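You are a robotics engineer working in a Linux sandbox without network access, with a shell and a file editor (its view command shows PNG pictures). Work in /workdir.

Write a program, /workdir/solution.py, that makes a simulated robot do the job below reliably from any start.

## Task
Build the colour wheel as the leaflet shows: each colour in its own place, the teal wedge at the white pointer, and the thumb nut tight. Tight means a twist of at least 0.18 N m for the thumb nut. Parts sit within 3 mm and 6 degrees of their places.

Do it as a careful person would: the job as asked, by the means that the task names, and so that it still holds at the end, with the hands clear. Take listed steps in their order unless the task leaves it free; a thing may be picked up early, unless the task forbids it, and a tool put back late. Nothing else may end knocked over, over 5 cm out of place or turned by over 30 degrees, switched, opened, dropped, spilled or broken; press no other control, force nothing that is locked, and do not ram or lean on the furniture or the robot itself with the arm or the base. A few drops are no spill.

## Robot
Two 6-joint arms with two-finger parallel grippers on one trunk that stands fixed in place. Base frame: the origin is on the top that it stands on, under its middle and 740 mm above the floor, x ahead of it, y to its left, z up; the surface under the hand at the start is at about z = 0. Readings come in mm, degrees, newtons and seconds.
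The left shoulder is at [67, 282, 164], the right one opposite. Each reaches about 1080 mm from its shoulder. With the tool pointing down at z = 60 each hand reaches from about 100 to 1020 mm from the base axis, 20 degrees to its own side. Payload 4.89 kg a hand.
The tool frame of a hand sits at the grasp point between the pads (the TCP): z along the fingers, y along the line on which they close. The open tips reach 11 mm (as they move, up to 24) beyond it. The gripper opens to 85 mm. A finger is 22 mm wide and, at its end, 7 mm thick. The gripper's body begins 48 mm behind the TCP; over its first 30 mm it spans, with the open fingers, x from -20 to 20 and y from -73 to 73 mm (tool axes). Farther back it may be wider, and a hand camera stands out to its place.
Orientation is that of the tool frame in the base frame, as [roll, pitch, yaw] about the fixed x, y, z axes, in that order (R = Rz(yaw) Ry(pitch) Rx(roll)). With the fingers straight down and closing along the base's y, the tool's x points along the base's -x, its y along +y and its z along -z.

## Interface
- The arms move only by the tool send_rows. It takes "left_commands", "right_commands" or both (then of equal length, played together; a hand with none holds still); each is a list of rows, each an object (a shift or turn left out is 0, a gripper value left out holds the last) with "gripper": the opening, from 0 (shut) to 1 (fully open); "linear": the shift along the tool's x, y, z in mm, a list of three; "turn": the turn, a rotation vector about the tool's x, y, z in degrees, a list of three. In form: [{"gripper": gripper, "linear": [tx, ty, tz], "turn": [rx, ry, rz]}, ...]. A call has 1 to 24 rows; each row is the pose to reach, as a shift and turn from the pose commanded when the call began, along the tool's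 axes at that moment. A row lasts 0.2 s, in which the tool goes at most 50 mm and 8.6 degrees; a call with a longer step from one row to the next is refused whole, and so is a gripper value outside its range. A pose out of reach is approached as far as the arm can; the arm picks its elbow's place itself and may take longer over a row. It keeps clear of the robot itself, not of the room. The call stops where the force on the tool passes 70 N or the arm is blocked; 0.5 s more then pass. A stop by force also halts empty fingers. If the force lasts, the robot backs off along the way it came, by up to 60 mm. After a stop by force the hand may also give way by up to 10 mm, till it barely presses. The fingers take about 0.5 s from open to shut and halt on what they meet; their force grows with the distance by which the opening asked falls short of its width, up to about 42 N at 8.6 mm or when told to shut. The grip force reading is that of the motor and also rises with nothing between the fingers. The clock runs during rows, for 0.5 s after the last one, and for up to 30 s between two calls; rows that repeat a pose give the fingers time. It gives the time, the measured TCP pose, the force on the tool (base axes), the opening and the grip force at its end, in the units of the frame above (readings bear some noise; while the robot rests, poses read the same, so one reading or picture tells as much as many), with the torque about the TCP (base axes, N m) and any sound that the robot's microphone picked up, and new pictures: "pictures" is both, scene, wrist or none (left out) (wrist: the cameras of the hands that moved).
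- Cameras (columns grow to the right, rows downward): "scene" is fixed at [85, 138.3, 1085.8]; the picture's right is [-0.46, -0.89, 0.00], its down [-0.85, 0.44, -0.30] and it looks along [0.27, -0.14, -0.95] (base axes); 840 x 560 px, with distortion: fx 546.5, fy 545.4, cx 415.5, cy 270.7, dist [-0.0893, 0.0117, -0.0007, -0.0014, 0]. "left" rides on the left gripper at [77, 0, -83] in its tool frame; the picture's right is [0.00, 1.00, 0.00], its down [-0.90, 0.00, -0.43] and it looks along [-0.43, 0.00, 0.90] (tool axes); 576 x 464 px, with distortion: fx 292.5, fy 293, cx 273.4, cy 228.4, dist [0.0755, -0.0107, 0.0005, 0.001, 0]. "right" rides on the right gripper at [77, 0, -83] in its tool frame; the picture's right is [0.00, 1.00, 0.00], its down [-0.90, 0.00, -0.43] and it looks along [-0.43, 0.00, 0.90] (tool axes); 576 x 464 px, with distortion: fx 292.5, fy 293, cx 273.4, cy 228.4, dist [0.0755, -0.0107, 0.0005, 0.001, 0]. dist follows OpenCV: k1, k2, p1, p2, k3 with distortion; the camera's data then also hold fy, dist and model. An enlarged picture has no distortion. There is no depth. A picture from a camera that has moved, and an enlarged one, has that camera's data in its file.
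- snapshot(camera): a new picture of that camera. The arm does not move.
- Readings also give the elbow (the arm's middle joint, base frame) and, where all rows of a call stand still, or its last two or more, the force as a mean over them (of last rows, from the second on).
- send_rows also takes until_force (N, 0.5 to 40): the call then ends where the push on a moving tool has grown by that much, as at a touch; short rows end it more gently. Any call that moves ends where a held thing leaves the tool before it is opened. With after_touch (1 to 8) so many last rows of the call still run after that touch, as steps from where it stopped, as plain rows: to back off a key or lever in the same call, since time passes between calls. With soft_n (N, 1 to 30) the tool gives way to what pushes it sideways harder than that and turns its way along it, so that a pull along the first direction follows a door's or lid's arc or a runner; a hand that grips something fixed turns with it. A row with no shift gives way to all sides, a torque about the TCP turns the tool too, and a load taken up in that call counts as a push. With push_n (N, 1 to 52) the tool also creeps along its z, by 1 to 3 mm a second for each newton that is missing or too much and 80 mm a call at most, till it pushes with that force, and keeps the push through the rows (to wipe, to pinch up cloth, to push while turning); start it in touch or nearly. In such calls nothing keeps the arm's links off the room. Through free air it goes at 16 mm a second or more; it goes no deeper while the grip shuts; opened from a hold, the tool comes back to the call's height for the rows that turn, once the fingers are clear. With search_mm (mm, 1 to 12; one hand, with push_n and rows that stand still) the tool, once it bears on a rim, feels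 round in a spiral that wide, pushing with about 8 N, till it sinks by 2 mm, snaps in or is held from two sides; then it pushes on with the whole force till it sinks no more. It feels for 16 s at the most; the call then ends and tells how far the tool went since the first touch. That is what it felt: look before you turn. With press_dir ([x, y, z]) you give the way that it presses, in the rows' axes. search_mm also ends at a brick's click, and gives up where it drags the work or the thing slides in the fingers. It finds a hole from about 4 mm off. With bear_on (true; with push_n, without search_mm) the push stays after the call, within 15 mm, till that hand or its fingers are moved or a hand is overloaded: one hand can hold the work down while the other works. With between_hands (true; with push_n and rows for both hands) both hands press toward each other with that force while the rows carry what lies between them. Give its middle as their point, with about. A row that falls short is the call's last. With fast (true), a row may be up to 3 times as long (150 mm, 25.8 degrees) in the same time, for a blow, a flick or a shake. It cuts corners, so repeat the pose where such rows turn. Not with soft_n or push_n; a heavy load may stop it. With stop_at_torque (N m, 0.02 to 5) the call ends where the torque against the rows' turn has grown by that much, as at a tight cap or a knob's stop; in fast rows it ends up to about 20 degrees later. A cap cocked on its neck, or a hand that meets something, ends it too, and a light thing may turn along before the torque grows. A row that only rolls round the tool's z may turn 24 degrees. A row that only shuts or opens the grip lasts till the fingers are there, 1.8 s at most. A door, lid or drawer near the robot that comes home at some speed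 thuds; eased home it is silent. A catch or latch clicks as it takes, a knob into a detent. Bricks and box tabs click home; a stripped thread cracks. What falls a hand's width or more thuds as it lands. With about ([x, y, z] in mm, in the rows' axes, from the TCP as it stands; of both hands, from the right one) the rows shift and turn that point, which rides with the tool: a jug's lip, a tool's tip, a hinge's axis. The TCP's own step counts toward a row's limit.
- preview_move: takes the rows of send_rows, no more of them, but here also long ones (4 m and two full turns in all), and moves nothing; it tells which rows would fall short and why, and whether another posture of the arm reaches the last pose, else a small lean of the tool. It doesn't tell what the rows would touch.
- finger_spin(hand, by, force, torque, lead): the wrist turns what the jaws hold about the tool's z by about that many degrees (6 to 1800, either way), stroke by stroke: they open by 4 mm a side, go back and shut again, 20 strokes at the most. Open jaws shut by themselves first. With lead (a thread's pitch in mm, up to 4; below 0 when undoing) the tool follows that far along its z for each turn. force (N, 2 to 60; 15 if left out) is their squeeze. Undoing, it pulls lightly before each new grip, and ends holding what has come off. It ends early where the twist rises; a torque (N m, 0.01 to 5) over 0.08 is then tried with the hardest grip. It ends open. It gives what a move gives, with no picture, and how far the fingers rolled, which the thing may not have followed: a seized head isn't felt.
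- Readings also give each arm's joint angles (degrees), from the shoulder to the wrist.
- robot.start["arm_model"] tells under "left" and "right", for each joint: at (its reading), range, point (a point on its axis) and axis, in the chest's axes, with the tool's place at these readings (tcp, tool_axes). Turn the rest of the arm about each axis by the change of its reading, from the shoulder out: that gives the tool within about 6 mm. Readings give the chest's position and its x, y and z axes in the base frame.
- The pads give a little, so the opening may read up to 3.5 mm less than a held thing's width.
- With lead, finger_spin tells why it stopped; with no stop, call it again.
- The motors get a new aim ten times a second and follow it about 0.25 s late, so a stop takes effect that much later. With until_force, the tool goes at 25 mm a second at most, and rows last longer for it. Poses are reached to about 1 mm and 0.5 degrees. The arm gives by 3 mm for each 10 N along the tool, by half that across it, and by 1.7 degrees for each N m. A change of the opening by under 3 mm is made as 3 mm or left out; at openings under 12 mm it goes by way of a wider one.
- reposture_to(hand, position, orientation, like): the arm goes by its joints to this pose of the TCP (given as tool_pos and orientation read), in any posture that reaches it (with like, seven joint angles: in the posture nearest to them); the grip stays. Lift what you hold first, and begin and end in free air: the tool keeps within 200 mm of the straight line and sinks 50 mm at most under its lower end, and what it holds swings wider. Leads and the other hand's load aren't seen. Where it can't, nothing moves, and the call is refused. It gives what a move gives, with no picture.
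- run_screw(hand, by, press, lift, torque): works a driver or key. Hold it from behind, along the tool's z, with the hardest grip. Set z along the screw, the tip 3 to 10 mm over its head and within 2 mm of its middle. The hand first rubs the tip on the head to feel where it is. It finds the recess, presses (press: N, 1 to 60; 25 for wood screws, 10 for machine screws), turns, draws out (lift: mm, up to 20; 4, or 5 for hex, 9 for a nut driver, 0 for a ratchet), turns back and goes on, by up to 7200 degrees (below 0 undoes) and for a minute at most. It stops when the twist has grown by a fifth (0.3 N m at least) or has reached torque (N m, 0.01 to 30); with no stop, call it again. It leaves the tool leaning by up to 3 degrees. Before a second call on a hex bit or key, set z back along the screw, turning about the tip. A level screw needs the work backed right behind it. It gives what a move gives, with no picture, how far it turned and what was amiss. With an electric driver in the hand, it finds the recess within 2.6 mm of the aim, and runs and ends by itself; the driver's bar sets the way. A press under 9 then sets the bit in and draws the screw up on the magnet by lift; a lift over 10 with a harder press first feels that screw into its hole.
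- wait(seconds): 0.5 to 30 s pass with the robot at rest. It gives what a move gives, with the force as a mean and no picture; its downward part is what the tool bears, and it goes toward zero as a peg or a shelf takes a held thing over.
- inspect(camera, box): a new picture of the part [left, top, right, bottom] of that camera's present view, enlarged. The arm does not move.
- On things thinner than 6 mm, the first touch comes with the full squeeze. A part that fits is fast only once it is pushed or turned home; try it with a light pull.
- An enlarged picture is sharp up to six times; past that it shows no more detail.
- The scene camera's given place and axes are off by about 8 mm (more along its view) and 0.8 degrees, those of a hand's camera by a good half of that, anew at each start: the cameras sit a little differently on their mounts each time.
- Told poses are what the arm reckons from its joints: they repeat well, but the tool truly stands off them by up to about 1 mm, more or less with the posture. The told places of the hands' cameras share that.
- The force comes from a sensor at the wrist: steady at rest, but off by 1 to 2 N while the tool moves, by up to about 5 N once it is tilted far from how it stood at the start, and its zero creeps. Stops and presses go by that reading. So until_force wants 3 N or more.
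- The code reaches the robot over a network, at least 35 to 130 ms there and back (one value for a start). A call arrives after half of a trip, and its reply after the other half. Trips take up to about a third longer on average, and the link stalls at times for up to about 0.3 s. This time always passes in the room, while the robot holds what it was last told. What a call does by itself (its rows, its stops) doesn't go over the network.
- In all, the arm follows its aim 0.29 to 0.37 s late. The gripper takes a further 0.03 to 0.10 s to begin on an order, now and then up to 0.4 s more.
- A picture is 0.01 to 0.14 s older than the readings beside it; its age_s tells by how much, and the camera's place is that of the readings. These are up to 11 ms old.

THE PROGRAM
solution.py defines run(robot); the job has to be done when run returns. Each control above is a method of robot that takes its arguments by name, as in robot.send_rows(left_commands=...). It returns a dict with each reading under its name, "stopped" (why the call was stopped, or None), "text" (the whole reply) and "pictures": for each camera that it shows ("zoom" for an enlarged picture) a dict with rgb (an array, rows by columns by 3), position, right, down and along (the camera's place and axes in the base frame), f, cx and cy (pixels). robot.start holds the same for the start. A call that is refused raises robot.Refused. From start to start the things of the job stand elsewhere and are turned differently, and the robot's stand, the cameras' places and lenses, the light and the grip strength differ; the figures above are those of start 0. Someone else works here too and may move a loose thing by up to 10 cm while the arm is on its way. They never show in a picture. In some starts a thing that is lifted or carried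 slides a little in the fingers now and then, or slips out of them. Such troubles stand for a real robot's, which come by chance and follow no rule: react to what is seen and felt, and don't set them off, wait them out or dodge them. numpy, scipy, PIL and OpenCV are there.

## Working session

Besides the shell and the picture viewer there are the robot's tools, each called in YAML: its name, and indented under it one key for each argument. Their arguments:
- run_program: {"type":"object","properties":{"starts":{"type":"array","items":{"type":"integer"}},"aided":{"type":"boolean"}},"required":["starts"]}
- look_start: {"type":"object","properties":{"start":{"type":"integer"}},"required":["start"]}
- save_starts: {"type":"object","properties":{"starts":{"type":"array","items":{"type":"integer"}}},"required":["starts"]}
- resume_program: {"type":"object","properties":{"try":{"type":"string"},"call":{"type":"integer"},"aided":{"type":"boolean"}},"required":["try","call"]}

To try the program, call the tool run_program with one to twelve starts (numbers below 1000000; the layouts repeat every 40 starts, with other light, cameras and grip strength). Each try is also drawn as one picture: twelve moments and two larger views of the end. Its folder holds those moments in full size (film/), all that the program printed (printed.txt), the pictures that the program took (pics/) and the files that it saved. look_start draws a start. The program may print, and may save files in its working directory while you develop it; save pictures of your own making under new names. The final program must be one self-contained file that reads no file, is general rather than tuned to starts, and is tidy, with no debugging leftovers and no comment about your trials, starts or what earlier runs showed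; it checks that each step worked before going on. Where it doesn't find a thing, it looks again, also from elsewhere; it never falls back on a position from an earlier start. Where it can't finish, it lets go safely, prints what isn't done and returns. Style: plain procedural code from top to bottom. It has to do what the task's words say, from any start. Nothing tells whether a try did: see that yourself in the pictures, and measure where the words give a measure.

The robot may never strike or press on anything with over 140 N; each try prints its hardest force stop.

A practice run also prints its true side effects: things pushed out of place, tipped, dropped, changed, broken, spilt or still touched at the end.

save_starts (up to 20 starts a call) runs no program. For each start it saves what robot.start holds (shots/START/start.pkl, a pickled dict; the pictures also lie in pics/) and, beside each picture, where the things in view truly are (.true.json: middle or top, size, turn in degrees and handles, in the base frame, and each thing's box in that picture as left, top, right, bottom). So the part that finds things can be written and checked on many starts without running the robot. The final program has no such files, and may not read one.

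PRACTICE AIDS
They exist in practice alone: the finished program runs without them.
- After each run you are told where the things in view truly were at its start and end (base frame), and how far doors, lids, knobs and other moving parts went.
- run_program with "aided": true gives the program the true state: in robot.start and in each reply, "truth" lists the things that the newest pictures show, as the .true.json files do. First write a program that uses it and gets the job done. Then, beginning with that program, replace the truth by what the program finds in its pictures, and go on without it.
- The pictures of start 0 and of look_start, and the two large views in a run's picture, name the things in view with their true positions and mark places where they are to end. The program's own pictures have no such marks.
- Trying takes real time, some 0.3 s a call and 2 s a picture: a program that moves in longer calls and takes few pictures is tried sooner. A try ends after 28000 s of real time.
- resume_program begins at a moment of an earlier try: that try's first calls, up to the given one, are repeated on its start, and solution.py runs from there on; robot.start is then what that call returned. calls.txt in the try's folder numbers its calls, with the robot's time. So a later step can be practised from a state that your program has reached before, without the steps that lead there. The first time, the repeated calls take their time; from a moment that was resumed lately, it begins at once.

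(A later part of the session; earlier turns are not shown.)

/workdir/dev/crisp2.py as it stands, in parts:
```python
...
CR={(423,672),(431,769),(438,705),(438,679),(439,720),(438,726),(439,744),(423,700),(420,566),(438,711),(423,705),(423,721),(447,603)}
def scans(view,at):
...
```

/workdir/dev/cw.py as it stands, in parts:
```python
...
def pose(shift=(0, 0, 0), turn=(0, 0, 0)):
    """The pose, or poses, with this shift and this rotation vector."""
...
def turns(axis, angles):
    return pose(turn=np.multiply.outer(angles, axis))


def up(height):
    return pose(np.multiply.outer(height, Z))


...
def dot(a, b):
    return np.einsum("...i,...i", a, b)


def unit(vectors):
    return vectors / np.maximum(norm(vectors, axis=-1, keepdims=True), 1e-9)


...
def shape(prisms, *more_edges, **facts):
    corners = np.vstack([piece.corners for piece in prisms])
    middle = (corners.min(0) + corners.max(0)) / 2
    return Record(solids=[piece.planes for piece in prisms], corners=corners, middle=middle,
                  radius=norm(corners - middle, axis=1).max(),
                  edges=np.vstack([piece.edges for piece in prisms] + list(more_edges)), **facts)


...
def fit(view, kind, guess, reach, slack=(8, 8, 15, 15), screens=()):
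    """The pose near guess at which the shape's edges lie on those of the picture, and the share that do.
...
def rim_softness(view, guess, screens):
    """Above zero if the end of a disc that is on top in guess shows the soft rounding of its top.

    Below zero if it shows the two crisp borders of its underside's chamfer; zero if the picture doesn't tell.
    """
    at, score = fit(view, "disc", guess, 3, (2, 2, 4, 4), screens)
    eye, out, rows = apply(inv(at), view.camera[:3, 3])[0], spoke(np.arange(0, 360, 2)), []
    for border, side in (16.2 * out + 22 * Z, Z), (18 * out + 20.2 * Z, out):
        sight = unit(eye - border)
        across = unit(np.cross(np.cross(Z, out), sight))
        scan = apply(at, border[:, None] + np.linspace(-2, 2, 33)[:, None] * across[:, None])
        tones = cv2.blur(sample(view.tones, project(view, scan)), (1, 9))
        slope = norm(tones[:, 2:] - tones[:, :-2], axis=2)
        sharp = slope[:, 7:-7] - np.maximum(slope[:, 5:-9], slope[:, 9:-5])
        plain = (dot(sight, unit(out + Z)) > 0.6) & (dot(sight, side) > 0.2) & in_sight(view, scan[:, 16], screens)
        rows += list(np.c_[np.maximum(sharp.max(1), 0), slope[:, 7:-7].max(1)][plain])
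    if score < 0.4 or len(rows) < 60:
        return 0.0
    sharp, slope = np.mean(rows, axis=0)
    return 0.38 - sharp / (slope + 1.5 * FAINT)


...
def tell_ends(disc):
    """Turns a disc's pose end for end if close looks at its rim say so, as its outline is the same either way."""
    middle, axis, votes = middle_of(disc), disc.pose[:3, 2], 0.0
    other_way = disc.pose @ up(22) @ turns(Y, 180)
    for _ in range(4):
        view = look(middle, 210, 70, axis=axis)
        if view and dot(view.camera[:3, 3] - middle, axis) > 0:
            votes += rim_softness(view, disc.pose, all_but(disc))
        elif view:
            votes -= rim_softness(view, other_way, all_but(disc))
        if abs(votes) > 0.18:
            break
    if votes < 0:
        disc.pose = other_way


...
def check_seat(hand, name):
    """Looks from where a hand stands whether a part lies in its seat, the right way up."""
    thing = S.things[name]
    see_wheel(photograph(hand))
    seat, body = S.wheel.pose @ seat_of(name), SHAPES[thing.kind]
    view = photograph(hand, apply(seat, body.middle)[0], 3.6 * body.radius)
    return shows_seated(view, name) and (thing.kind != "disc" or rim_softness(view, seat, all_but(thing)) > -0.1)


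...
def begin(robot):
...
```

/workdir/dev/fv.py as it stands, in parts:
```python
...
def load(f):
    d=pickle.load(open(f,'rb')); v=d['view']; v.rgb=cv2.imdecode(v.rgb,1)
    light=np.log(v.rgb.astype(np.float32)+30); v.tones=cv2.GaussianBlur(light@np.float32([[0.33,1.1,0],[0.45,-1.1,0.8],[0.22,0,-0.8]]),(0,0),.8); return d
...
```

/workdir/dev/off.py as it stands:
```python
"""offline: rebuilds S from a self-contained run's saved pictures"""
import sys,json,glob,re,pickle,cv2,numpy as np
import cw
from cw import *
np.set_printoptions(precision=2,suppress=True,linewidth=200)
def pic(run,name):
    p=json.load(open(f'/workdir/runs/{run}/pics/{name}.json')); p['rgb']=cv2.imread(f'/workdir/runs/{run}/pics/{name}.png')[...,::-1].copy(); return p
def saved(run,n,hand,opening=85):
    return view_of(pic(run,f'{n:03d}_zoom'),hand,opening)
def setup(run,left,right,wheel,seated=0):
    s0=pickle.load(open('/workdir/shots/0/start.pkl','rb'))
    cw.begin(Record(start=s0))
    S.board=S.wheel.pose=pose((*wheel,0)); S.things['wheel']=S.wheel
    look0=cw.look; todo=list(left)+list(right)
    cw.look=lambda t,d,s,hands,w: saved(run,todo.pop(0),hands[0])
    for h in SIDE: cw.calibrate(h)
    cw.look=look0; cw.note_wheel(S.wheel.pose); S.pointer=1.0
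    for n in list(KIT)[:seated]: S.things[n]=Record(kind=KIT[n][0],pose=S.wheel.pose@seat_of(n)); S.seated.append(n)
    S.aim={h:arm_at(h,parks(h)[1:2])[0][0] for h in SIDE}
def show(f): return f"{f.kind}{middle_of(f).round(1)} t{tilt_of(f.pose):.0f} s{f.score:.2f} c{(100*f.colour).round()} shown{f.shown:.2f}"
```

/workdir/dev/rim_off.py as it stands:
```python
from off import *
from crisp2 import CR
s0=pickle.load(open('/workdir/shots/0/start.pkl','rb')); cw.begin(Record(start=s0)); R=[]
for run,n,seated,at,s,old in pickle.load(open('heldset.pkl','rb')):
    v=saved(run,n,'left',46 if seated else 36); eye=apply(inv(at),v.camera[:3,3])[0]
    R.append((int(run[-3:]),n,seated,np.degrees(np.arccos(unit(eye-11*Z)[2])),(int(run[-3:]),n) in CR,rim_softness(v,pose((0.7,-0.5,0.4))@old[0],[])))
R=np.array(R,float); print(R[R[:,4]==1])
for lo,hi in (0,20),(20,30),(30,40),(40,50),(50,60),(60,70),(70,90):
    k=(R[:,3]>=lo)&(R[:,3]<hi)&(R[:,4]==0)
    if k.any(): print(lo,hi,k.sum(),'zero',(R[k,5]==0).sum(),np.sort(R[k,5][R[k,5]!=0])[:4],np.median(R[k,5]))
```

run_program:
  starts: [438,407,419,420,431,440,423,439]

```text
start 438: the program ran to its end; ended at 421 s after 310 calls; force stops 0; side effects: none; picture: runs/048_start438/film.png
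truly, at the start (base frame, mm): teal wedge middle [166.0, -261.0, 20.0], turned -59.0 degrees; navy wedge middle [258.0, 229.0, 28.0], turned -65.0 degrees; plum wedge middle [358.0, -244.0, 28.0], turned -110.0 degrees; pink wedge middle [362.0, 230.0, 28.0], turned 90.0 degrees; red wedge middle [225.0, -156.0, 28.0], turned 128.0 degrees; coral wedge middle [478.0, 248.0, 28.0], turned -83.0 degrees; mustard wedge middle [382.0, -146.0, 28.0], turned 176.0 degrees; cream wedge middle [273.0, 325.0, 28.0], turned 6.0 degrees; brown wedge middle [462.0, -150.0, 28.0], turned 90.0 degrees; sage wedge middle [358.0, 325.0, 28.0], turned -80.0 degrees; white sample disc middle [250.0, 462.0, 23.0], turned -160.0 degrees; grey sample disc middle [181.0, 412.0, 18.0], turned 86.0 degrees; black sample disc middle [445.0, 420.0, 23.0], turned -90.0 degrees; gold sample disc middle [312.0, 403.0, 23.0], turned 96.0 degrees; hub plate middle [465.0, -260.0, 21.0], turned -90.0 degrees; steel washer middle [330.0, -345.0, 22.0], turned -90.0 degrees
truly, at the end (base frame, mm): teal wedge middle [166.0, -261.0, 20.0], turned -59.0 degrees; navy wedge middle [258.0, 229.0, 28.0], turned -65.0 degrees; plum wedge middle [358.0, -244.0, 28.0], turned -110.0 degrees; pink wedge middle [362.0, 230.0, 28.0], turned 90.0 degrees; red wedge middle [225.0, -156.0, 28.0], turned 128.0 degrees; coral wedge middle [478.0, 248.0, 28.0], turned -83.0 degrees; mustard wedge middle [382.0, -146.0, 28.0], turned 176.0 degrees; cream wedge middle [273.0, 325.0, 28.0], turned 6.0 degrees; brown wedge middle [462.0, -150.0, 28.0], turned 90.0 degrees; sage wedge middle [358.0, 325.0, 28.0], turned -80.0 degrees; black sample disc middle [445.0, 420.0, 23.0], turned -90.0 degrees; gold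 sample disc middle [312.0, 403.0, 23.0], turned 96.0 degrees; hub plate middle [465.0, -260.0, 21.0], turned -90.0 degrees; steel washer middle [330.0, -345.0, 22.0], turned -90.0 degrees; thumb nut middle [261.0, -419.0, 14.0], turned 40.0 degrees; colour wheel base middle [355.0, 40.0, 48.0], turned -90.0 degrees
white disc [249. 463.  24.] tilt 4.0 [-0.03 -0.06  1.  ]
   left angle 44 score 0.87 soft 0.30
grey disc [180. 412.  18.] tilt 90.0 [-1.    0.07  0.  ]
   left angle 135 score 0.65 soft -0.05
   left angle 129 score 0.65 soft 0.05
   left angle 132 score 0.67 soft -0.01
   left angle 133 score 0.68 soft -0.08
black disc [443. 420.  22.] tilt 1.0 [ 0.02 -0.    1.  ]
   left angle 45 score 0.82 soft 0.23
gold disc [310. 404.  22.] tilt 3.0 [ 0.05 -0.02  1.  ]
   left angle 42 score 0.77 soft 0.22

start 407: the program ran to its end; ended at 187 s after 131 calls; force stops 0; side effects: none; picture: runs/048_start407/film.png
truly, at the start (base frame, mm): teal wedge middle [232.0, -287.0, 28.0], turned -179.0 degrees; navy wedge middle [170.0, 229.0, 20.0], turned -47.0 degrees; plum wedge middle [358.0, -244.0, 28.0], turned -110.0 degrees; pink wedge middle [362.0, 230.0, 28.0], turned 90.0 degrees; red wedge middle [258.0, -150.0, 28.0], turned -80.0 degrees; coral wedge middle [458.0, 230.0, 28.0], turned -90.0 degrees; mustard wedge middle [358.0, -151.0, 28.0], turned -65.0 degrees; brown wedge middle [478.0, -147.0, 28.0], turned 12.0 degrees; sage wedge middle [358.0, 325.0, 28.0], turned -80.0 degrees; white sample disc middle [316.0, 483.0, 17.0], turned 117.0 degrees; black sample disc middle [445.0, 420.0, 23.0], turned -90.0 degrees; gold sample disc middle [460.0, 325.0, 23.0], turned -90.0 degrees; hub plate middle [465.0, -260.0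, 21.0], turned -90.0 degrees; steel washer middle [330.0, -345.0, 22.0], turned -90.0 degrees; thumb nut middle [180.0, -396.0, 14.0], turned 177.0 degrees; light switch rocker middle [735.0, 400.0, 453.0], turned to 7.0 degrees (shut -7.0, open 7.0)
truly, at the end (base frame, mm): teal wedge middle [232.0, -287.0, 28.0], turned -179.0 degrees; navy wedge middle [170.0, 229.0, 20.0], turned -47.0 degrees; plum wedge middle [358.0, -244.0, 28.0], turned -110.0 degrees; pink wedge middle [362.0, 230.0, 28.0], turned 90.0 degrees; red wedge middle [258.0, -150.0, 28.0], turned -80.0 degrees; coral wedge middle [458.0, 230.0, 28.0], turned -90.0 degrees; mustard wedge middle [358.0, -151.0, 28.0], turned -65.0 degrees; cream wedge middle [187.0, 337.0, 21.0], turned -21.0 degrees; brown wedge middle [478.0, -147.0, 28.0], turned 12.0 degrees; sage wedge middle [358.0, 325.0, 28.0], turned -80.0 degrees; white sample disc middle [316.0, 483.0, 17.0], turned 117.0 degrees; grey sample disc middle [180.0, 429.0, 18.0], turned 94.0 degrees; black sample disc middle [445.0, 420.0, 23.0], turned -90.0 degrees; gold sample disc middle [460.0, 325.0, 23.0], turned -90.0 degrees; hub plate middle [465.0, -260.0, 21.0], turned -90.0 degrees; steel washer middle [330.0, -345.0, 22.0], turned -90.0 degrees
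truly, parts that move: light switch rocker turns from -7 (shut) to 7 (open) degrees: 7 at the start, 7 to 7 on the way, 7 at the end
white disc [318. 484.  16.] tilt 29.0 [0.   0.49 0.87]
   left angle 46 score 0.84 soft 0.25
   left angle 43 score 0.84 soft 0.24
   left angle 41 score 0.82 soft 0.26
   left angle 41 score 0.83 soft 0.21
grey disc [181. 429.  18.] tilt 90.0 [-1.   -0.07  0.  ]
   left angle 135 score 0.66 soft -0.06
   left angle 133 score 0.73 soft -0.07
   left angle 139 score 0.72 soft -0.01
   left angle 134 score 0.71 soft -0.11
black disc [445. 419.  23.] tilt 1.0 [0.   0.03 1.  ]
   left angle 43 score 0.88 soft 0.23
gold disc [460. 324.  22.] tilt 3.0 [0.01 0.05 1.  ]
   left angle 40 score 0.81 soft 0.26

start 419: the program ran to its end; ended at 178 s after 130 calls; force stops 0; side effects: none; picture: runs/048_start419/film.png
truly, at the start (base frame, mm): teal wedge middle [178.0, -250.0, 22.0], turned -99.0 degrees; navy wedge middle [169.0, 236.0, 16.0], turned -101.0 degrees; plum wedge middle [358.0, -244.0, 28.0], turned -110.0 degrees; pink wedge middle [362.0, 230.0, 28.0], turned 90.0 degrees; red wedge middle [186.0, -157.0, 21.0], turned -156.0 degrees; coral wedge middle [458.0, 230.0, 28.0], turned -90.0 degrees; mustard wedge middle [347.0, -148.0, 28.0], turned 105.0 degrees; cream wedge middle [195.0, 343.0, 25.0], turned -125.0 degrees; brown wedge middle [462.0, -150.0, 28.0], turned 90.0 degrees; sage wedge middle [358.0, 325.0, 28.0], turned -80.0 degrees; white sample disc middle [195.0, 463.0, 18.0], turned 100.0 degrees; grey sample disc middle [299.0, 404.0, 23.0], turned -162.0 degrees; black sample disc middle [445.0, 420.0, 23.0], turned -90.0 degrees; gold sample disc middle [312.0, 482.0, 18.0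], turned -145.0 degrees; hub plate middle [465.0, -260.0, 21.0], turned -90.0 degrees; steel washer middle [330.0, -345.0, 22.0], turned -90.0 degrees
truly, at the end (base frame, mm): teal wedge middle [178.0, -250.0, 22.0], turned -99.0 degrees; navy wedge middle [169.0, 236.0, 16.0], turned -101.0 degrees; plum wedge middle [358.0, -244.0, 28.0], turned -110.0 degrees; pink wedge middle [362.0, 230.0, 28.0], turned 90.0 degrees; red wedge middle [186.0, -157.0, 21.0], turned -156.0 degrees; coral wedge middle [458.0, 230.0, 28.0], turned -90.0 degrees; mustard wedge middle [347.0, -148.0, 28.0], turned 105.0 degrees; cream wedge middle [195.0, 343.0, 25.0], turned -125.0 degrees; brown wedge middle [462.0, -150.0, 28.0], turned 90.0 degrees; sage wedge middle [358.0, 325.0, 28.0], turned -80.0 degrees; white sample disc middle [195.0, 463.0, 18.0], turned 100.0 degrees; grey sample disc middle [299.0, 404.0, 23.0], turned -162.0 degrees; black sample disc middle [445.0, 420.0, 23.0], turned -90.0 degrees; gold sample disc middle [312.0, 482.0, 18.0], turned -145.0 degrees; hub plate middle [465.0, -260.0, 21.0], turned -90.0 degrees; steel washer middle [330.0, -345.0, 22.0], turned -90.0 degrees
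white disc [196. 463.  18.] tilt 31.0 [-0.52 -0.04  0.85]
   left angle 42 score 0.79 soft 0.26
   left angle 41 score 0.82 soft 0.27
   left angle 48 score 0.82 soft 0.26
   left angle 45 score 0.81 soft 0.28
grey disc [301. 404.  24.] tilt 3.0 [-0.05  0.02  1.  ]
   left angle 45 score 0.85 soft 0.31
black disc [446. 419.  21.] tilt 0.0 [-0. -0.  1.]
   left angle 43 score 0.80 soft 0.27
gold disc [315. 483.  17.] tilt 27.0 [-0.04  0.46  0.89]
   left angle 46 score 0.79 soft 0.23
   left angle 44 score 0.80 soft 0.15
   left angle 45 score 0.79 soft 0.19
   left angle 45 score 0.79 soft 0.23

start 420: the program ran to its end; ended at 162 s after 119 calls; force stops 0; side effects: none; picture: runs/048_start420/film.png
truly, at the start (base frame, mm): teal wedge middle [178.0, -256.0, 22.0], turned 138.0 degrees; navy wedge middle [172.0, 156.0, 22.0], turned -90.0 degrees; plum wedge middle [358.0, -244.0, 28.0], turned -110.0 degrees; pink wedge middle [362.0, 230.0, 28.0], turned 90.0 degrees; red wedge middle [258.0, -150.0, 28.0], turned -80.0 degrees; coral wedge middle [458.0, 230.0, 28.0], turned -90.0 degrees; mustard wedge middle [358.0, -151.0, 28.0], turned -65.0 degrees; cream wedge middle [258.0, 326.0, 28.0], turned -110.0 degrees; brown wedge middle [462.0, -150.0, 28.0], turned 90.0 degrees; sage wedge middle [358.0, 325.0, 28.0], turned -80.0 degrees; white sample disc middle [182.0, 407.0, 18.0], turned 89.0 degrees; grey sample disc middle [277.0, 402.0, 23.0], turned 176.0 degrees; black sample disc middle [445.0, 420.0, 23.0], turned -90.0 degrees; gold sample disc middle [460.0, 325.0, 23.0], turned -90.0 degrees; hub plate middle [465.0, -260.0, 21.0], turned -90.0 degrees; steel washer middle [330.0, -345.0, 22.0], turned -90.0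 degrees
truly, at the end (base frame, mm): teal wedge middle [178.0, -256.0, 22.0], turned 138.0 degrees; navy wedge middle [172.0, 156.0, 22.0], turned -90.0 degrees; plum wedge middle [358.0, -244.0, 28.0], turned -110.0 degrees; pink wedge middle [362.0, 230.0, 28.0], turned 90.0 degrees; red wedge middle [258.0, -150.0, 28.0], turned -80.0 degrees; coral wedge middle [458.0, 230.0, 28.0], turned -90.0 degrees; mustard wedge middle [358.0, -151.0, 28.0], turned -65.0 degrees; cream wedge middle [258.0, 326.0, 28.0], turned -110.0 degrees; brown wedge middle [462.0, -150.0, 28.0], turned 90.0 degrees; sage wedge middle [358.0, 325.0, 28.0], turned -80.0 degrees; white sample disc middle [182.0, 407.0, 18.0], turned 89.0 degrees; grey sample disc middle [277.0, 402.0, 23.0], turned 176.0 degrees; black sample disc middle [445.0, 420.0, 23.0], turned -90.0 degrees; gold sample disc middle [460.0, 325.0, 23.0], turned -90.0 degrees; hub plate middle [465.0, -260.0, 21.0], turned -90.0 degrees; steel washer middle [330.0, -345.0, 22.0], turned -90.0 degrees
white disc [183. 408.  18.] tilt 90.0 [ 1.   -0.02  0.  ]
   left angle 47 score 0.77 soft -0.07
   left angle 50 score 0.67 soft -0.01
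   left angle 44 score 0.72 soft 0.00
   left angle 47 score 0.77 soft -0.03
grey disc [277. 402.  24.] tilt 3.0 [ 0.04 -0.03  1.  ]
   left angle 43 score 0.81 soft 0.26
black disc [445. 421.  23.] tilt 2.0 [ 0.02 -0.03  1.  ]
   left angle 42 score 0.83 soft 0.21
gold disc [460. 326.  23.] tilt 3.0 [ 0.03 -0.04  1.  ]
   left angle 41 score 0.77 soft 0.26

start 431: the program ran to its end; ended at 168 s after 118 calls; force stops 0; side effects: none; picture: runs/048_start431/film.png
truly, at the start (base frame, mm): teal wedge middle [216.0, -279.0, 28.0], turned -101.0 degrees; navy wedge middle [199.0, 226.0, 26.0], turned 139.0 degrees; plum wedge middle [358.0, -244.0, 28.0], turned -110.0 degrees; pink wedge middle [362.0, 230.0, 28.0], turned 90.0 degrees; red wedge middle [192.0, -160.0, 25.0], turned 66.0 degrees; coral wedge middle [458.0, 230.0, 28.0], turned -90.0 degrees; mustard wedge middle [358.0, -151.0, 28.0], turned -65.0 degrees; cream wedge middle [224.0, 327.0, 28.0], turned 124.0 degrees; brown wedge middle [462.0, -150.0, 28.0], turned 90.0 degrees; sage wedge middle [358.0, 325.0, 28.0], turned -80.0 degrees; white sample disc middle [325.0, 418.0, 23.0], turned 92.0 degrees; grey sample disc middle [279.0, 484.0, 17.0], turned 77.0 degrees; black sample disc middle [445.0, 420.0, 23.0], turned -90.0 degrees; gold sample disc middle [191.0, 450.0, 17.0], turned 41.0 degrees; hub plate middle [465.0, -260.0, 21.0], turned -90.0 degrees; steel washer middle [330.0, -345.0, 22.0], turned -90.0 degrees
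truly, at the end (base frame, mm): teal wedge middle [216.0, -279.0, 28.0], turned -101.0 degrees; navy wedge middle [199.0, 226.0, 26.0], turned 139.0 degrees; plum wedge middle [358.0, -244.0, 28.0], turned -110.0 degrees; pink wedge middle [362.0, 230.0, 28.0], turned 90.0 degrees; red wedge middle [192.0, -160.0, 25.0], turned 66.0 degrees; coral wedge middle [458.0, 230.0, 28.0], turned -90.0 degrees; mustard wedge middle [358.0, -151.0, 28.0], turned -65.0 degrees; cream wedge middle [224.0, 327.0, 28.0], turned 124.0 degrees; brown wedge middle [462.0, -150.0, 28.0], turned 90.0 degrees; sage wedge middle [358.0, 325.0, 28.0], turned -80.0 degrees; white sample disc middle [325.0, 418.0, 23.0], turned 92.0 degrees; grey sample disc middle [279.0, 484.0, 17.0], turned 77.0 degrees; black sample disc middle [445.0, 420.0, 23.0], turned -90.0 degrees; gold sample disc middle [191.0, 450.0, 17.0], turned 41.0 degrees; hub plate middle [465.0, -260.0, 21.0], turned -90.0 degrees; steel washer middle [330.0, -345.0, 22.0], turned -90.0 degrees
white disc [324. 418.  24.] tilt 3.0 [-0.05 -0.03  1.  ]
   left angle 41 score 0.83 soft 0.30
grey disc [279. 486.  18.] tilt 19.0 [-0.    0.32  0.95]
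   left angle 41 score 0.49 soft 0.28
black disc [445. 421.  23.] tilt 2.0 [-0.02 -0.03  1.  ]
   left angle 41 score 0.85 soft 0.26
gold disc [189. 452.  15.] tilt 28.0 [-0.48  0.02  0.88]
   left angle 47 score 0.83 soft 0.19
   left angle 48 score 0.81 soft 0.12
   left angle 43 score 0.81 soft 0.21
   left angle 42 score 0.83 soft 0.21

start 440: the program ran to its end; ended at 168 s after 130 calls; force stops 0; side effects: none; picture: runs/048_start440/film.png
truly, at the start (base frame, mm): teal wedge middle [167.0, -248.0, 16.0], turned -100.0 degrees; navy wedge middle [226.0, 247.0, 28.0], turned 128.0 degrees; plum wedge middle [358.0, -244.0, 28.0], turned -110.0 degrees; pink wedge middle [362.0, 230.0, 28.0], turned 90.0 degrees; red wedge middle [185.0, -154.0, 21.0], turned -174.0 degrees; coral wedge middle [458.0, 230.0, 28.0], turned -90.0 degrees; mustard wedge middle [358.0, -151.0, 28.0], turned -65.0 degrees; cream wedge middle [212.0, 347.0, 28.0], turned 95.0 degrees; brown wedge middle [462.0, -150.0, 28.0], turned 90.0 degrees; sage wedge middle [358.0, 325.0, 28.0], turned -80.0 degrees; white sample disc middle [316.0, 480.0, 18.0], turned 171.0 degrees; black sample disc middle [445.0, 420.0, 23.0], turned -90.0 degrees; gold sample disc middle [460.0, 325.0, 23.0], turned -90.0 degrees; hub plate middle [465.0, -260.0, 21.0], turned -90.0 degrees; steel washer middle [330.0, -345.0, 22.0], turned -90.0 degrees; light switch rocker middle [735.0, 400.0, 453.0], turned to 7.0 degrees (shut -7.0, open 7.0)
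truly, at the end (base frame, mm): teal wedge middle [167.0, -248.0, 16.0], turned -100.0 degrees; navy wedge middle [226.0, 247.0, 28.0], turned 128.0 degrees; plum wedge middle [358.0, -244.0, 28.0], turned -110.0 degrees; pink wedge middle [362.0, 230.0, 28.0], turned 90.0 degrees; red wedge middle [185.0, -154.0, 21.0], turned -174.0 degrees; coral wedge middle [458.0, 230.0, 28.0], turned -90.0 degrees; mustard wedge middle [358.0, -151.0, 28.0], turned -65.0 degrees; cream wedge middle [212.0, 347.0, 28.0], turned 95.0 degrees; brown wedge middle [462.0, -150.0, 28.0], turned 90.0 degrees; white sample disc middle [316.0, 480.0, 18.0], turned 171.0 degrees; grey sample disc middle [194.0, 438.0, 18.0], turned -33.0 degrees; black sample disc middle [445.0, 420.0, 23.0], turned -90.0 degrees; gold sample disc middle [460.0, 325.0, 23.0], turned -90.0 degrees; hub plate middle [465.0, -260.0, 21.0], turned -90.0 degrees; steel washer middle [330.0, -345.0, 22.0], turned -90.0 degrees; thumb nut middle [248.0, -368.0, 26.0], turned 96.0 degrees
truly, parts that move: light switch rocker turns from -7 (shut) to 7 (open) degrees: 7 at the start, 7 to 7 on the way, 7 at the end
white disc [318. 479.  15.] tilt 28.0 [-0.38 -0.27  0.88]
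   left angle 44 score 0.18 soft 0.00
   left angle 45 score 0.21 soft 0.00
   left angle 44 score 0.25 soft 0.00
   left angle 43 score 0.26 soft 0.00
grey disc [193. 437.  17.] tilt 33.0 [-0.55 -0.02  0.84]
   left angle 45 score 0.72 soft 0.25
   left angle 45 score 0.72 soft 0.25
   left angle 43 score 0.76 soft 0.24
   left angle 46 score 0.82 soft 0.22
black disc [446. 419.  23.] tilt 1.0 [-0.02  0.01  1.  ]
   left angle 43 score 0.81 soft 0.19
gold disc [461. 324.  23.] tilt 0.0 [-0.  0.  1.]
   left angle 44 score 0.79 soft 0.23

start 423: the program ran to its end; ended at 170 s after 119 calls; force stops 0; side effects: none; picture: runs/048_start423/film.png
truly, at the start (base frame, mm): teal wedge middle [168.0, -289.0, 19.0], turned -31.0 degrees; navy wedge middle [186.0, 177.0, 23.0], turned 103.0 degrees; plum wedge middle [358.0, -294.0, 28.0], turned -110.0 degrees; pink wedge middle [362.0, 180.0, 28.0], turned 90.0 degrees; red wedge middle [258.0, -200.0, 28.0], turned -80.0 degrees; coral wedge middle [458.0, 180.0, 28.0], turned -90.0 degrees; mustard wedge middle [358.0, -201.0, 28.0], turned -65.0 degrees; cream wedge middle [185.0, 291.0, 23.0], turned -93.0 degrees; brown wedge middle [462.0, -200.0, 28.0], turned 90.0 degrees; sage wedge middle [358.0, 275.0, 28.0], turned -80.0 degrees; white sample disc middle [355.0, 370.0, 23.0], turned -90.0 degrees; grey sample disc middle [238.0, 379.0, 23.0], turned 92.0 degrees; black sample disc middle [302.0, 434.0, 17.0], turned -145.0 degrees; gold sample disc middle [460.0, 275.0, 23.0], turned -90.0 degrees; hub plate middle [465.0, -310.0, 21.0], turned -90.0 degrees; steel washer middle [330.0, -395.0, 22.0], turned -90.0 degrees
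truly, at the end (base frame, mm): teal wedge middle [168.0, -289.0, 19.0], turned -31.0 degrees; navy wedge middle [186.0, 177.0, 23.0], turned 103.0 degrees; plum wedge middle [358.0, -294.0, 28.0], turned -110.0 degrees; pink wedge middle [362.0, 180.0, 28.0], turned 90.0 degrees; red wedge middle [258.0, -200.0, 28.0], turned -80.0 degrees; coral wedge middle [458.0, 180.0, 28.0], turned -90.0 degrees; mustard wedge middle [358.0, -201.0, 28.0], turned -65.0 degrees; cream wedge middle [185.0, 291.0, 23.0], turned -93.0 degrees; brown wedge middle [462.0, -200.0, 28.0], turned 90.0 degrees; sage wedge middle [358.0, 275.0, 28.0], turned -80.0 degrees; white sample disc middle [355.0, 370.0, 23.0], turned -90.0 degrees; grey sample disc middle [238.0, 379.0, 23.0], turned 92.0 degrees; gold sample disc middle [460.0, 275.0, 23.0], turned -90.0 degrees; hub plate middle [465.0, -310.0, 21.0], turned -90.0 degrees; steel washer middle [330.0, -395.0, 22.0], turned -90.0 degrees; thumb nut middle [211.0, -439.0, 26.0], turned -52.0 degrees
white disc [355. 371.  24.] tilt 3.0 [-0.04  0.03  1.  ]
   left angle 43 score 0.86 soft 0.32
grey disc [238. 379.  22.] tilt 2.0 [ 0.   -0.03  1.  ]
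   left angle 44 score 0.81 soft 0.30
black disc [301. 434.  16.] tilt 27.0 [0.02 0.45 0.89]
   left angle 43 score 0.81 soft 0.17
   left angle 44 score 0.78 soft 0.16
   left angle 47 score 0.84 soft 0.23
   left angle 44 score 0.02 soft 0.00
gold disc [460. 275.  22.] tilt 2.0 [-0.01  0.03  1.  ]
   left angle 44 score 0.74 soft 0.21

start 439: the program ran to its end; ended at 164 s after 118 calls; force stops 0; side effects: none; picture: runs/048_start439/film.png
truly, at the start (base frame, mm): teal wedge middle [155.0, -304.0, 16.0], turned -19.0 degrees; navy wedge middle [270.0, 266.0, 28.0], turned 3.0 degrees; plum wedge middle [358.0, -244.0, 28.0], turned -110.0 degrees; pink wedge middle [362.0, 230.0, 28.0], turned 90.0 degrees; red wedge middle [158.0, -194.0, 16.0], turned 176.0 degrees; coral wedge middle [458.0, 230.0, 28.0], turned -90.0 degrees; mustard wedge middle [358.0, -151.0, 28.0], turned -65.0 degrees; cream wedge middle [165.0, 336.0, 16.0], turned -67.0 degrees; brown wedge middle [462.0, -150.0, 28.0], turned 90.0 degrees; sage wedge middle [358.0, 325.0, 28.0], turned -80.0 degrees; white sample disc middle [245.0, 484.0, 17.0], turned 153.0 degrees; grey sample disc middle [214.0, 413.0, 23.0], turned -60.0 degrees; black sample disc middle [445.0, 420.0, 23.0], turned -90.0 degrees; gold sample disc middle [318.0, 445.0, 23.0], turned -15.0 degrees; hub plate middle [465.0, -260.0, 21.0], turned -90.0 degrees; steel washer middle [330.0, -345.0, 22.0], turned -90.0 degrees
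truly, at the end (base frame, mm): teal wedge middle [155.0, -304.0, 16.0], turned -19.0 degrees; navy wedge middle [270.0, 266.0, 28.0], turned 3.0 degrees; plum wedge middle [358.0, -244.0, 28.0], turned -110.0 degrees; pink wedge middle [362.0, 230.0, 28.0], turned 90.0 degrees; red wedge middle [158.0, -194.0, 16.0], turned 176.0 degrees; coral wedge middle [458.0, 230.0, 28.0], turned -90.0 degrees; mustard wedge middle [358.0, -151.0, 28.0], turned -65.0 degrees; brown wedge middle [462.0, -150.0, 28.0], turned 90.0 degrees; sage wedge middle [358.0, 325.0, 28.0], turned -80.0 degrees; black sample disc middle [445.0, 420.0, 23.0], turned -90.0 degrees; gold sample disc middle [318.0, 445.0, 23.0], turned -15.0 degrees; hub plate middle [465.0, -260.0, 21.0], turned -90.0 degrees; steel washer middle [330.0, -345.0, 22.0], turned -90.0 degrees; thumb nut middle [176.0, -388.0, 14.0], turned 44.0 degrees; corner block middle [245.0, -600.0, 7.0], turned -90.0 degrees; corner block middle [305.0, -600.0, 7.0], turned -90.0 degrees
white disc [245. 485.  17.] tilt 28.0 [-0.    0.48  0.88]
   left angle 46 score 0.82 soft 0.25
   left angle 42 score 0.82 soft 0.27
   left angle 42 score 0.82 soft 0.27
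   left angle 45 score 0.83 soft 0.29
grey disc [214. 412.  23.] tilt 0.0 [ 0. -0.  1.]
   left angle 44 score 0.85 soft 0.25
black disc [446. 418.  22.] tilt 0.0 [-0.    0.01  1.  ]
   left angle 45 score 0.84 soft 0.21
gold disc [319. 445.  22.] tilt 2.0 [-0.03  0.01  1.  ]
   left angle 44 score 0.87 soft 0.19
```

```bash
cd /workdir; cp dev/sol_final_v11.py solution.py; ls runs/048_start438 | head -20; python3 - <<'E'
import glob,cv2,numpy as np
fs=[]
for r,c in ('438','grey'),('407','grey'),('420','white'),('440','white'):
    fs+=sorted(glob.glob(f'runs/048_start{r}/**/rim_{c}_*.png',recursive=True))
ims=[]
for f in fs:
    im=cv2.resize(cv2.imread(f),(460,370),interpolation=cv2.INTER_AREA); cv2.putText(im,f.split('start')[1][:3]+' '+f.split('rim_')[1][:-4],(5,20),0,0.6,(0,0,255),2); ims.append(im)
cv2.imwrite('dev/a.png',np.vstack([np.hstack(ims[i:i+4]) for i in range(0,16,4)]))
E
```

```text
calls.txt
film
film.png
pics
printed.txt
rim_black_0_+0.23.png
rim_gold_0_+0.22.png
rim_grey_0_-0.05.png
rim_grey_1_+0.05.png
rim_grey_2_-0.01.png
rim_grey_3_-0.08.png
rim_white_0_+0.30.png
solution.py
```

View /workdir/dev/a.png

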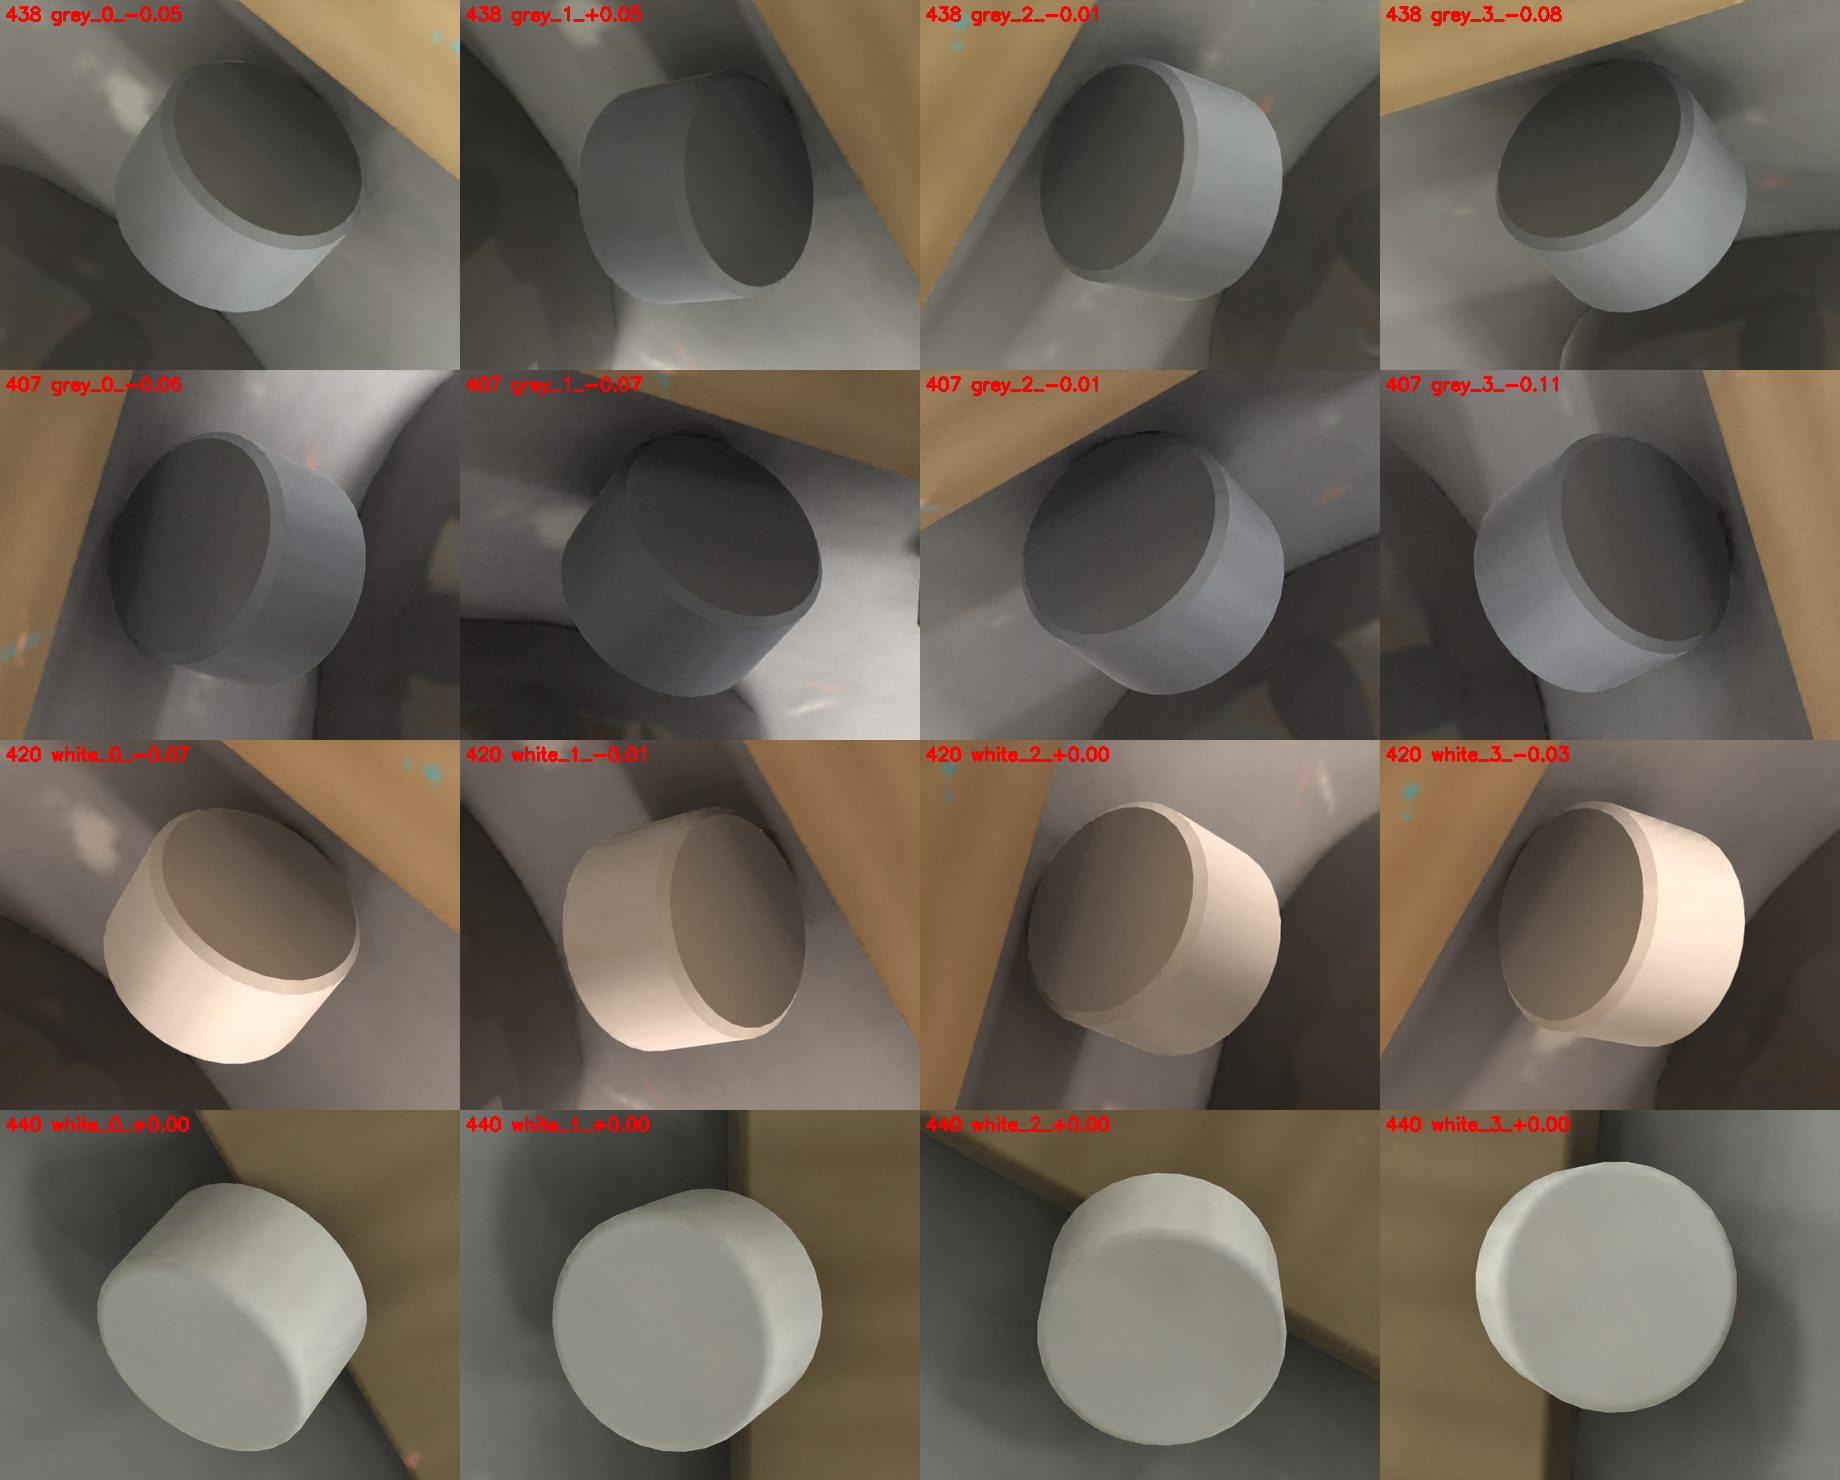

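```bash
cd /workdir/dev; export OMP_NUM_THREADS=1 OPENBLAS_NUM_THREADS=1
cat > rim_new.py <<'E'
from off import *
import os,hashlib
from crisp2 import scans
s0=pickle.load(open('/workdir/shots/0/start.pkl','rb')); cw.begin(Record(start=s0)); D=[]
for d in sorted(glob.glob('/workdir/runs/048_start*')):
    run=os.path.basename(d); H={}
    for f in glob.glob(d+'/pics/*_zoom.png'): H[cv2.imread(f)[100:110,100:110].tobytes()]=int(os.path.basename(f)[:3])
    for l in open(d+'/printed.txt'):
        m=re.match(r'(\w+) disc \[.*?\] tilt (\S+) \[(.*)\]',l)
        if not m: continue
        axis=unit(np.array(m[3].split(),float))
        for f in sorted(glob.glob(d+f'/rim_{m[1]}_*.png')):
            n=H[cv2.imread(f)[100:110,100:110].tobytes()]; v=saved(run,n,'left')
            ray=v.camera[:3,:3]@unit(np.r_[(np.array(v.rgb.shape[1::-1])/2-v.centre)/v.f,1]); mid=v.camera[:3,3]+210*ray
            ax=axis*-np.sign(dot(axis,ray))
            g=pose(mid)@turns(Z,np.degrees(np.arctan2(ax[1],ax[0])))@turns(Y,np.degrees(np.arccos(ax[2])))@up(-11)
            g,_=fit(v,'disc',g,4,(4,4,4,4)); at,s=fit(v,'disc',g,3,(2,2,4,4))
            crisp=float(m[2])>80
            print(run,n,m[1],crisp,round(s,2),f[-9:-4],round(rim_softness(v,g,[]),2))
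            if s>0.4: D.append(((int(run[-3:]),n),crisp,scans(v,at)))
pickle.dump(D,open('scans_new.pkl','wb'))
E
python3 rim_new.py | awk '$4=="True" || $5<0.6 || $7<0.17'
cat > rim_tune.py <<'E'
from off import *
import itertools
from crisp2 import CR
A=[(d[0],d[0] in CR,d[2]) for d in pickle.load(open('scans.pkl','rb')) if 20<d[1]<72]; B=pickle.load(open('scans_new.pkl','rb'))
def feat(sc,blur,gap,reach,floor,cb,cs,mode):
    S_=[]
    for tones,b,s,vis in sc:
        t=cv2.blur(tones,(1,blur)); sl=norm(t[:,2:]-t[:,:-2],axis=2); m=15
        slope=sl[:,m-reach:m+reach+1]; a=sl[:,m-reach-gap:m+reach+1-gap]; c=sl[:,m-reach+gap:m+reach+1+gap]
        sharp=slope-np.maximum(a,c)
        S_.append(np.c_[np.maximum(sharp.max(1),0),slope.max(1)][(b>cb)&(s>cs)&vis])
    s=np.vstack(S_)
    if mode: return (s[:,0]/(s[:,1]+floor)).mean()
    return s[:,0].mean()/(s[:,1].mean()+floor)
out=[]
for p in itertools.product((5,9),(2,3,4),(5,8),(0.003,0.012),(0.6,0.75),(0.2,),(0,1)):
    fa,fb=(np.array([feat(d[2],*p) for d in D]) for D in (A,B)); ca,cb=(np.array([d[1] for d in D]) for D in (A,B))
    lo=min(fa[ca].min(),fb[cb].min()); hi=max(fa[~ca].max(),fb[~cb].max())
    out.append((lo/hi,p,np.sort(fa[ca])[:2],np.sort(fa[~ca])[-2:],np.median(fa[~ca]),np.sort(fb[cb])[:2],np.median(fb[cb]),np.sort(fb[~cb])[-2:],np.median(fb[~cb])))
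for o in sorted(out,key=lambda o:-o[0])[:12]+[o for o in out if o[1]==(9,2,8,0.012,0.6,0.2,0)]: print(*[np.round(x,2) if not isinstance(x,tuple) else x for x in o])
E
time python3 rim_tune.py
```

```text
048_start407 124 grey True 0.6 -0.06 -0.05
048_start407 128 grey True 0.78 -0.07 -0.06
048_start407 133 grey True 0.75 -0.01 -0.04
048_start407 139 grey True 0.7 -0.11 -0.1
048_start420 99 white True 0.78 -0.07 -0.07
048_start420 103 white True 0.68 -0.01 -0.0
048_start420 109 white True 0.74 +0.00 0.02
048_start420 114 white True 0.77 -0.03 -0.04
048_start423 134 black False 0.02 +0.00 0.0
048_start431 132 gold False 0.82 +0.12 0.12
048_start438 320 grey True 0.64 -0.05 -0.06
048_start438 324 grey True 0.65 +0.05 0.06
048_start438 330 grey True 0.71 -0.01 -0.01
048_start438 334 grey True 0.36 -0.08 0.0
048_start440 100 white False 0.32 +0.00 0.0
048_start440 104 white False 0.3 +0.00 0.0
048_start440 109 white False 0.24 +0.00 0.0
048_start440 113 white False 0.36 +0.00 0.0
1.3 (5, 2, 8, 0.012, 0.6, 0.2, 0) [0.52 0.55] [0.29 0.29] 0.13 [0.38 0.44] 0.47 [0.23 0.27] 0.16
1.26 (9, 4, 8, 0.003, 0.6, 0.2, 0) [0.78 0.79] [0.56 0.59] 0.33 [0.75 0.76] 0.82 [0.58 0.59] 0.33
1.25 (5, 2, 8, 0.003, 0.6, 0.2, 0) [0.57 0.6 ] [0.34 0.35] 0.16 [0.44 0.48] 0.52 [0.26 0.31] 0.2
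1.24 (5, 4, 8, 0.003, 0.6, 0.2, 0) [0.75 0.76] [0.56 0.59] 0.33 [0.74 0.77] 0.83 [0.57 0.59] 0.35
1.23 (9, 3, 8, 0.003, 0.6, 0.2, 0) [0.77 0.78] [0.48 0.5 ] 0.23 [0.62 0.67] 0.71 [0.47 0.49] 0.26
1.23 (5, 3, 8, 0.003, 0.6, 0.2, 0) [0.74 0.76] [0.48 0.52] 0.25 [0.64 0.71] 0.74 [0.48 0.49] 0.27
1.22 (9, 2, 8, 0.012, 0.6, 0.2, 0) [0.51 0.52] [0.26 0.27] 0.12 [0.33 0.37] 0.42 [0.21 0.26] 0.14
1.2 (9, 2, 8, 0.003, 0.6, 0.2, 0) [0.54 0.54] [0.3  0.33] 0.14 [0.39 0.41] 0.46 [0.25 0.3 ] 0.18
1.15 (9, 4, 8, 0.012, 0.6, 0.2, 0) [0.67 0.67] [0.52 0.55] 0.28 [0.63 0.64] 0.73 [0.5  0.51] 0.26
1.14 (5, 4, 8, 0.012, 0.6, 0.2, 0) [0.65 0.65] [0.52 0.55] 0.28 [0.63 0.65] 0.74 [0.5  0.51] 0.27
1.12 (5, 3, 8, 0.012, 0.6, 0.2, 0) [0.63 0.65] [0.44 0.49] 0.21 [0.54 0.6 ] 0.68 [0.41 0.43] 0.22
1.12 (9, 3, 8, 0.012, 0.6, 0.2, 0) [0.66 0.67] [0.43 0.46] 0.2 [0.52 0.6 ] 0.64 [0.4  0.43] 0.21
1.22 (9, 2, 8, 0.012, 0.6, 0.2, 0) [0.51 0.52] [0.26 0.27] 0.12 [0.33 0.37] 0.42 [0.21 0.26] 0.14
real	0m21.315s
user	0m21.056s
sys	0m0.184s
```

```bash
cd /workdir/dev; export OMP_NUM_THREADS=1 OPENBLAS_NUM_THREADS=1
sed -i 's/np.maximum(slope\[:, 5:-9\], slope\[:, 9:-5\])/np.maximum(slope[:, 3:-11], slope[:, 11:-3])/; s|return 0.38 - sharp / (slope + 1.5 \* FAINT)|return 0.66 - sharp / (slope + 0.4 * FAINT)|' src/d_fit.py
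sed -i 's/all_but(thing)) > -0.1)/all_but(thing)) > -0.06)/; s/if abs(votes) > 0.18:/if abs(votes) > 0.2:/' src/e_search.py; python3 build.py; diff sol_final_v11.py cw.py | grep -c '^[<>]'; python3 rim_off.py;  python3 rim_new.py | awk '$4=="True" || $7<0.22'
```

```text
67
[[420.   566.     0.    28.29   1.    -0.18]
 [423.   672.     0.    70.93   1.    -0.3 ]
 [423.   700.     0.    67.87   1.    -0.32]
 [423.   705.     0.    67.72   1.    -0.32]
 [423.   721.     1.    61.57   1.    -0.3 ]
 [431.   769.     0.    69.6    1.    -0.28]
 [438.   679.     0.    74.79   1.     0.  ]
 [438.   705.     0.    85.71   1.     0.  ]
 [438.   711.     0.    84.56   1.     0.  ]
 [438.   726.     1.    74.73   1.    -0.32]
 [439.   720.     0.    50.1    1.    -0.12]
 [439.   744.     0.    48.82   1.    -0.12]
 [447.   603.     0.    32.76   1.    -0.22]]
0 20 76 zero 0 [0.03 0.04 0.05 0.06] 0.3602929264307022
20 30 77 zero 0 [0.13 0.13 0.15 0.19] 0.3289012312889099
30 40 176 zero 0 [0.12 0.13 0.14 0.14] 0.34405192732810974
40 50 50 zero 0 [0.06 0.15 0.22 0.27] 0.3606030195951462
50 60 5 zero 0 [0.11 0.15 0.31 0.37] 0.3050682246685028
60 70 1 zero 0 [0.49] 0.4932318925857544
70 90 15 zero 10 [0.13 0.2  0.26 0.38] 0.0
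048_start407 124 grey True 0.6 -0.06 -0.14
048_start407 128 grey True 0.78 -0.07 -0.08
048_start407 133 grey True 0.75 -0.01 -0.2
048_start407 139 grey True 0.7 -0.11 -0.15
048_start419 141 gold False 0.81 +0.23 0.16
048_start419 145 gold False 0.83 +0.15 0.07
048_start419 150 gold False 0.77 +0.19 0.12
048_start419 154 gold False 0.78 +0.23 0.19
048_start420 99 white True 0.78 -0.07 -0.19
048_start420 103 white True 0.68 -0.01 -0.15
048_start420 109 white True 0.74 +0.00 -0.18
048_start420 114 white True 0.77 -0.03 -0.2
048_start423 134 black False 0.02 +0.00 0.0
048_start423 143 gold False 0.79 +0.21 0.11
048_start431 110 grey False 0.75 +0.28 0.17
048_start431 128 gold False 0.82 +0.19 0.21
048_start431 132 gold False 0.82 +0.12 0.09
048_start431 137 gold False 0.82 +0.21 0.18
048_start438 320 grey True 0.64 -0.05 -0.16
048_start438 324 grey True 0.65 +0.05 -0.09
048_start438 330 grey True 0.71 -0.01 -0.12
048_start438 334 grey True 0.36 -0.08 0.0
048_start438 351 gold False 0.8 +0.22 0.18
048_start439 141 gold False 0.87 +0.19 0.12
048_start440 100 white False 0.32 +0.00 0.0
048_start440 104 white False 0.3 +0.00 0.0
048_start440 109 white False 0.24 +0.00 0.0
048_start440 113 white False 0.36 +0.00 0.0
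048_start440 154 gold False 0.81 +0.23 0.19
```

```bash
cd /workdir; cp dev/cw.py dev/sol_final_v12.py; cp -r dev/src dev/src_v12; cp dev/cw.py solution.py; python3 -m pyflakes solution.py 2>&1 | head; awk 'length>120' solution.py | wc -l; ls runs | sed 's/.*start//' | sort -un | tail -15 | tr '\n' ' '
```

```text
python3.13: No module named pyflakes
0
433 434 435 436 437 438 439 440 441 442 443 444 445 446 447 
```

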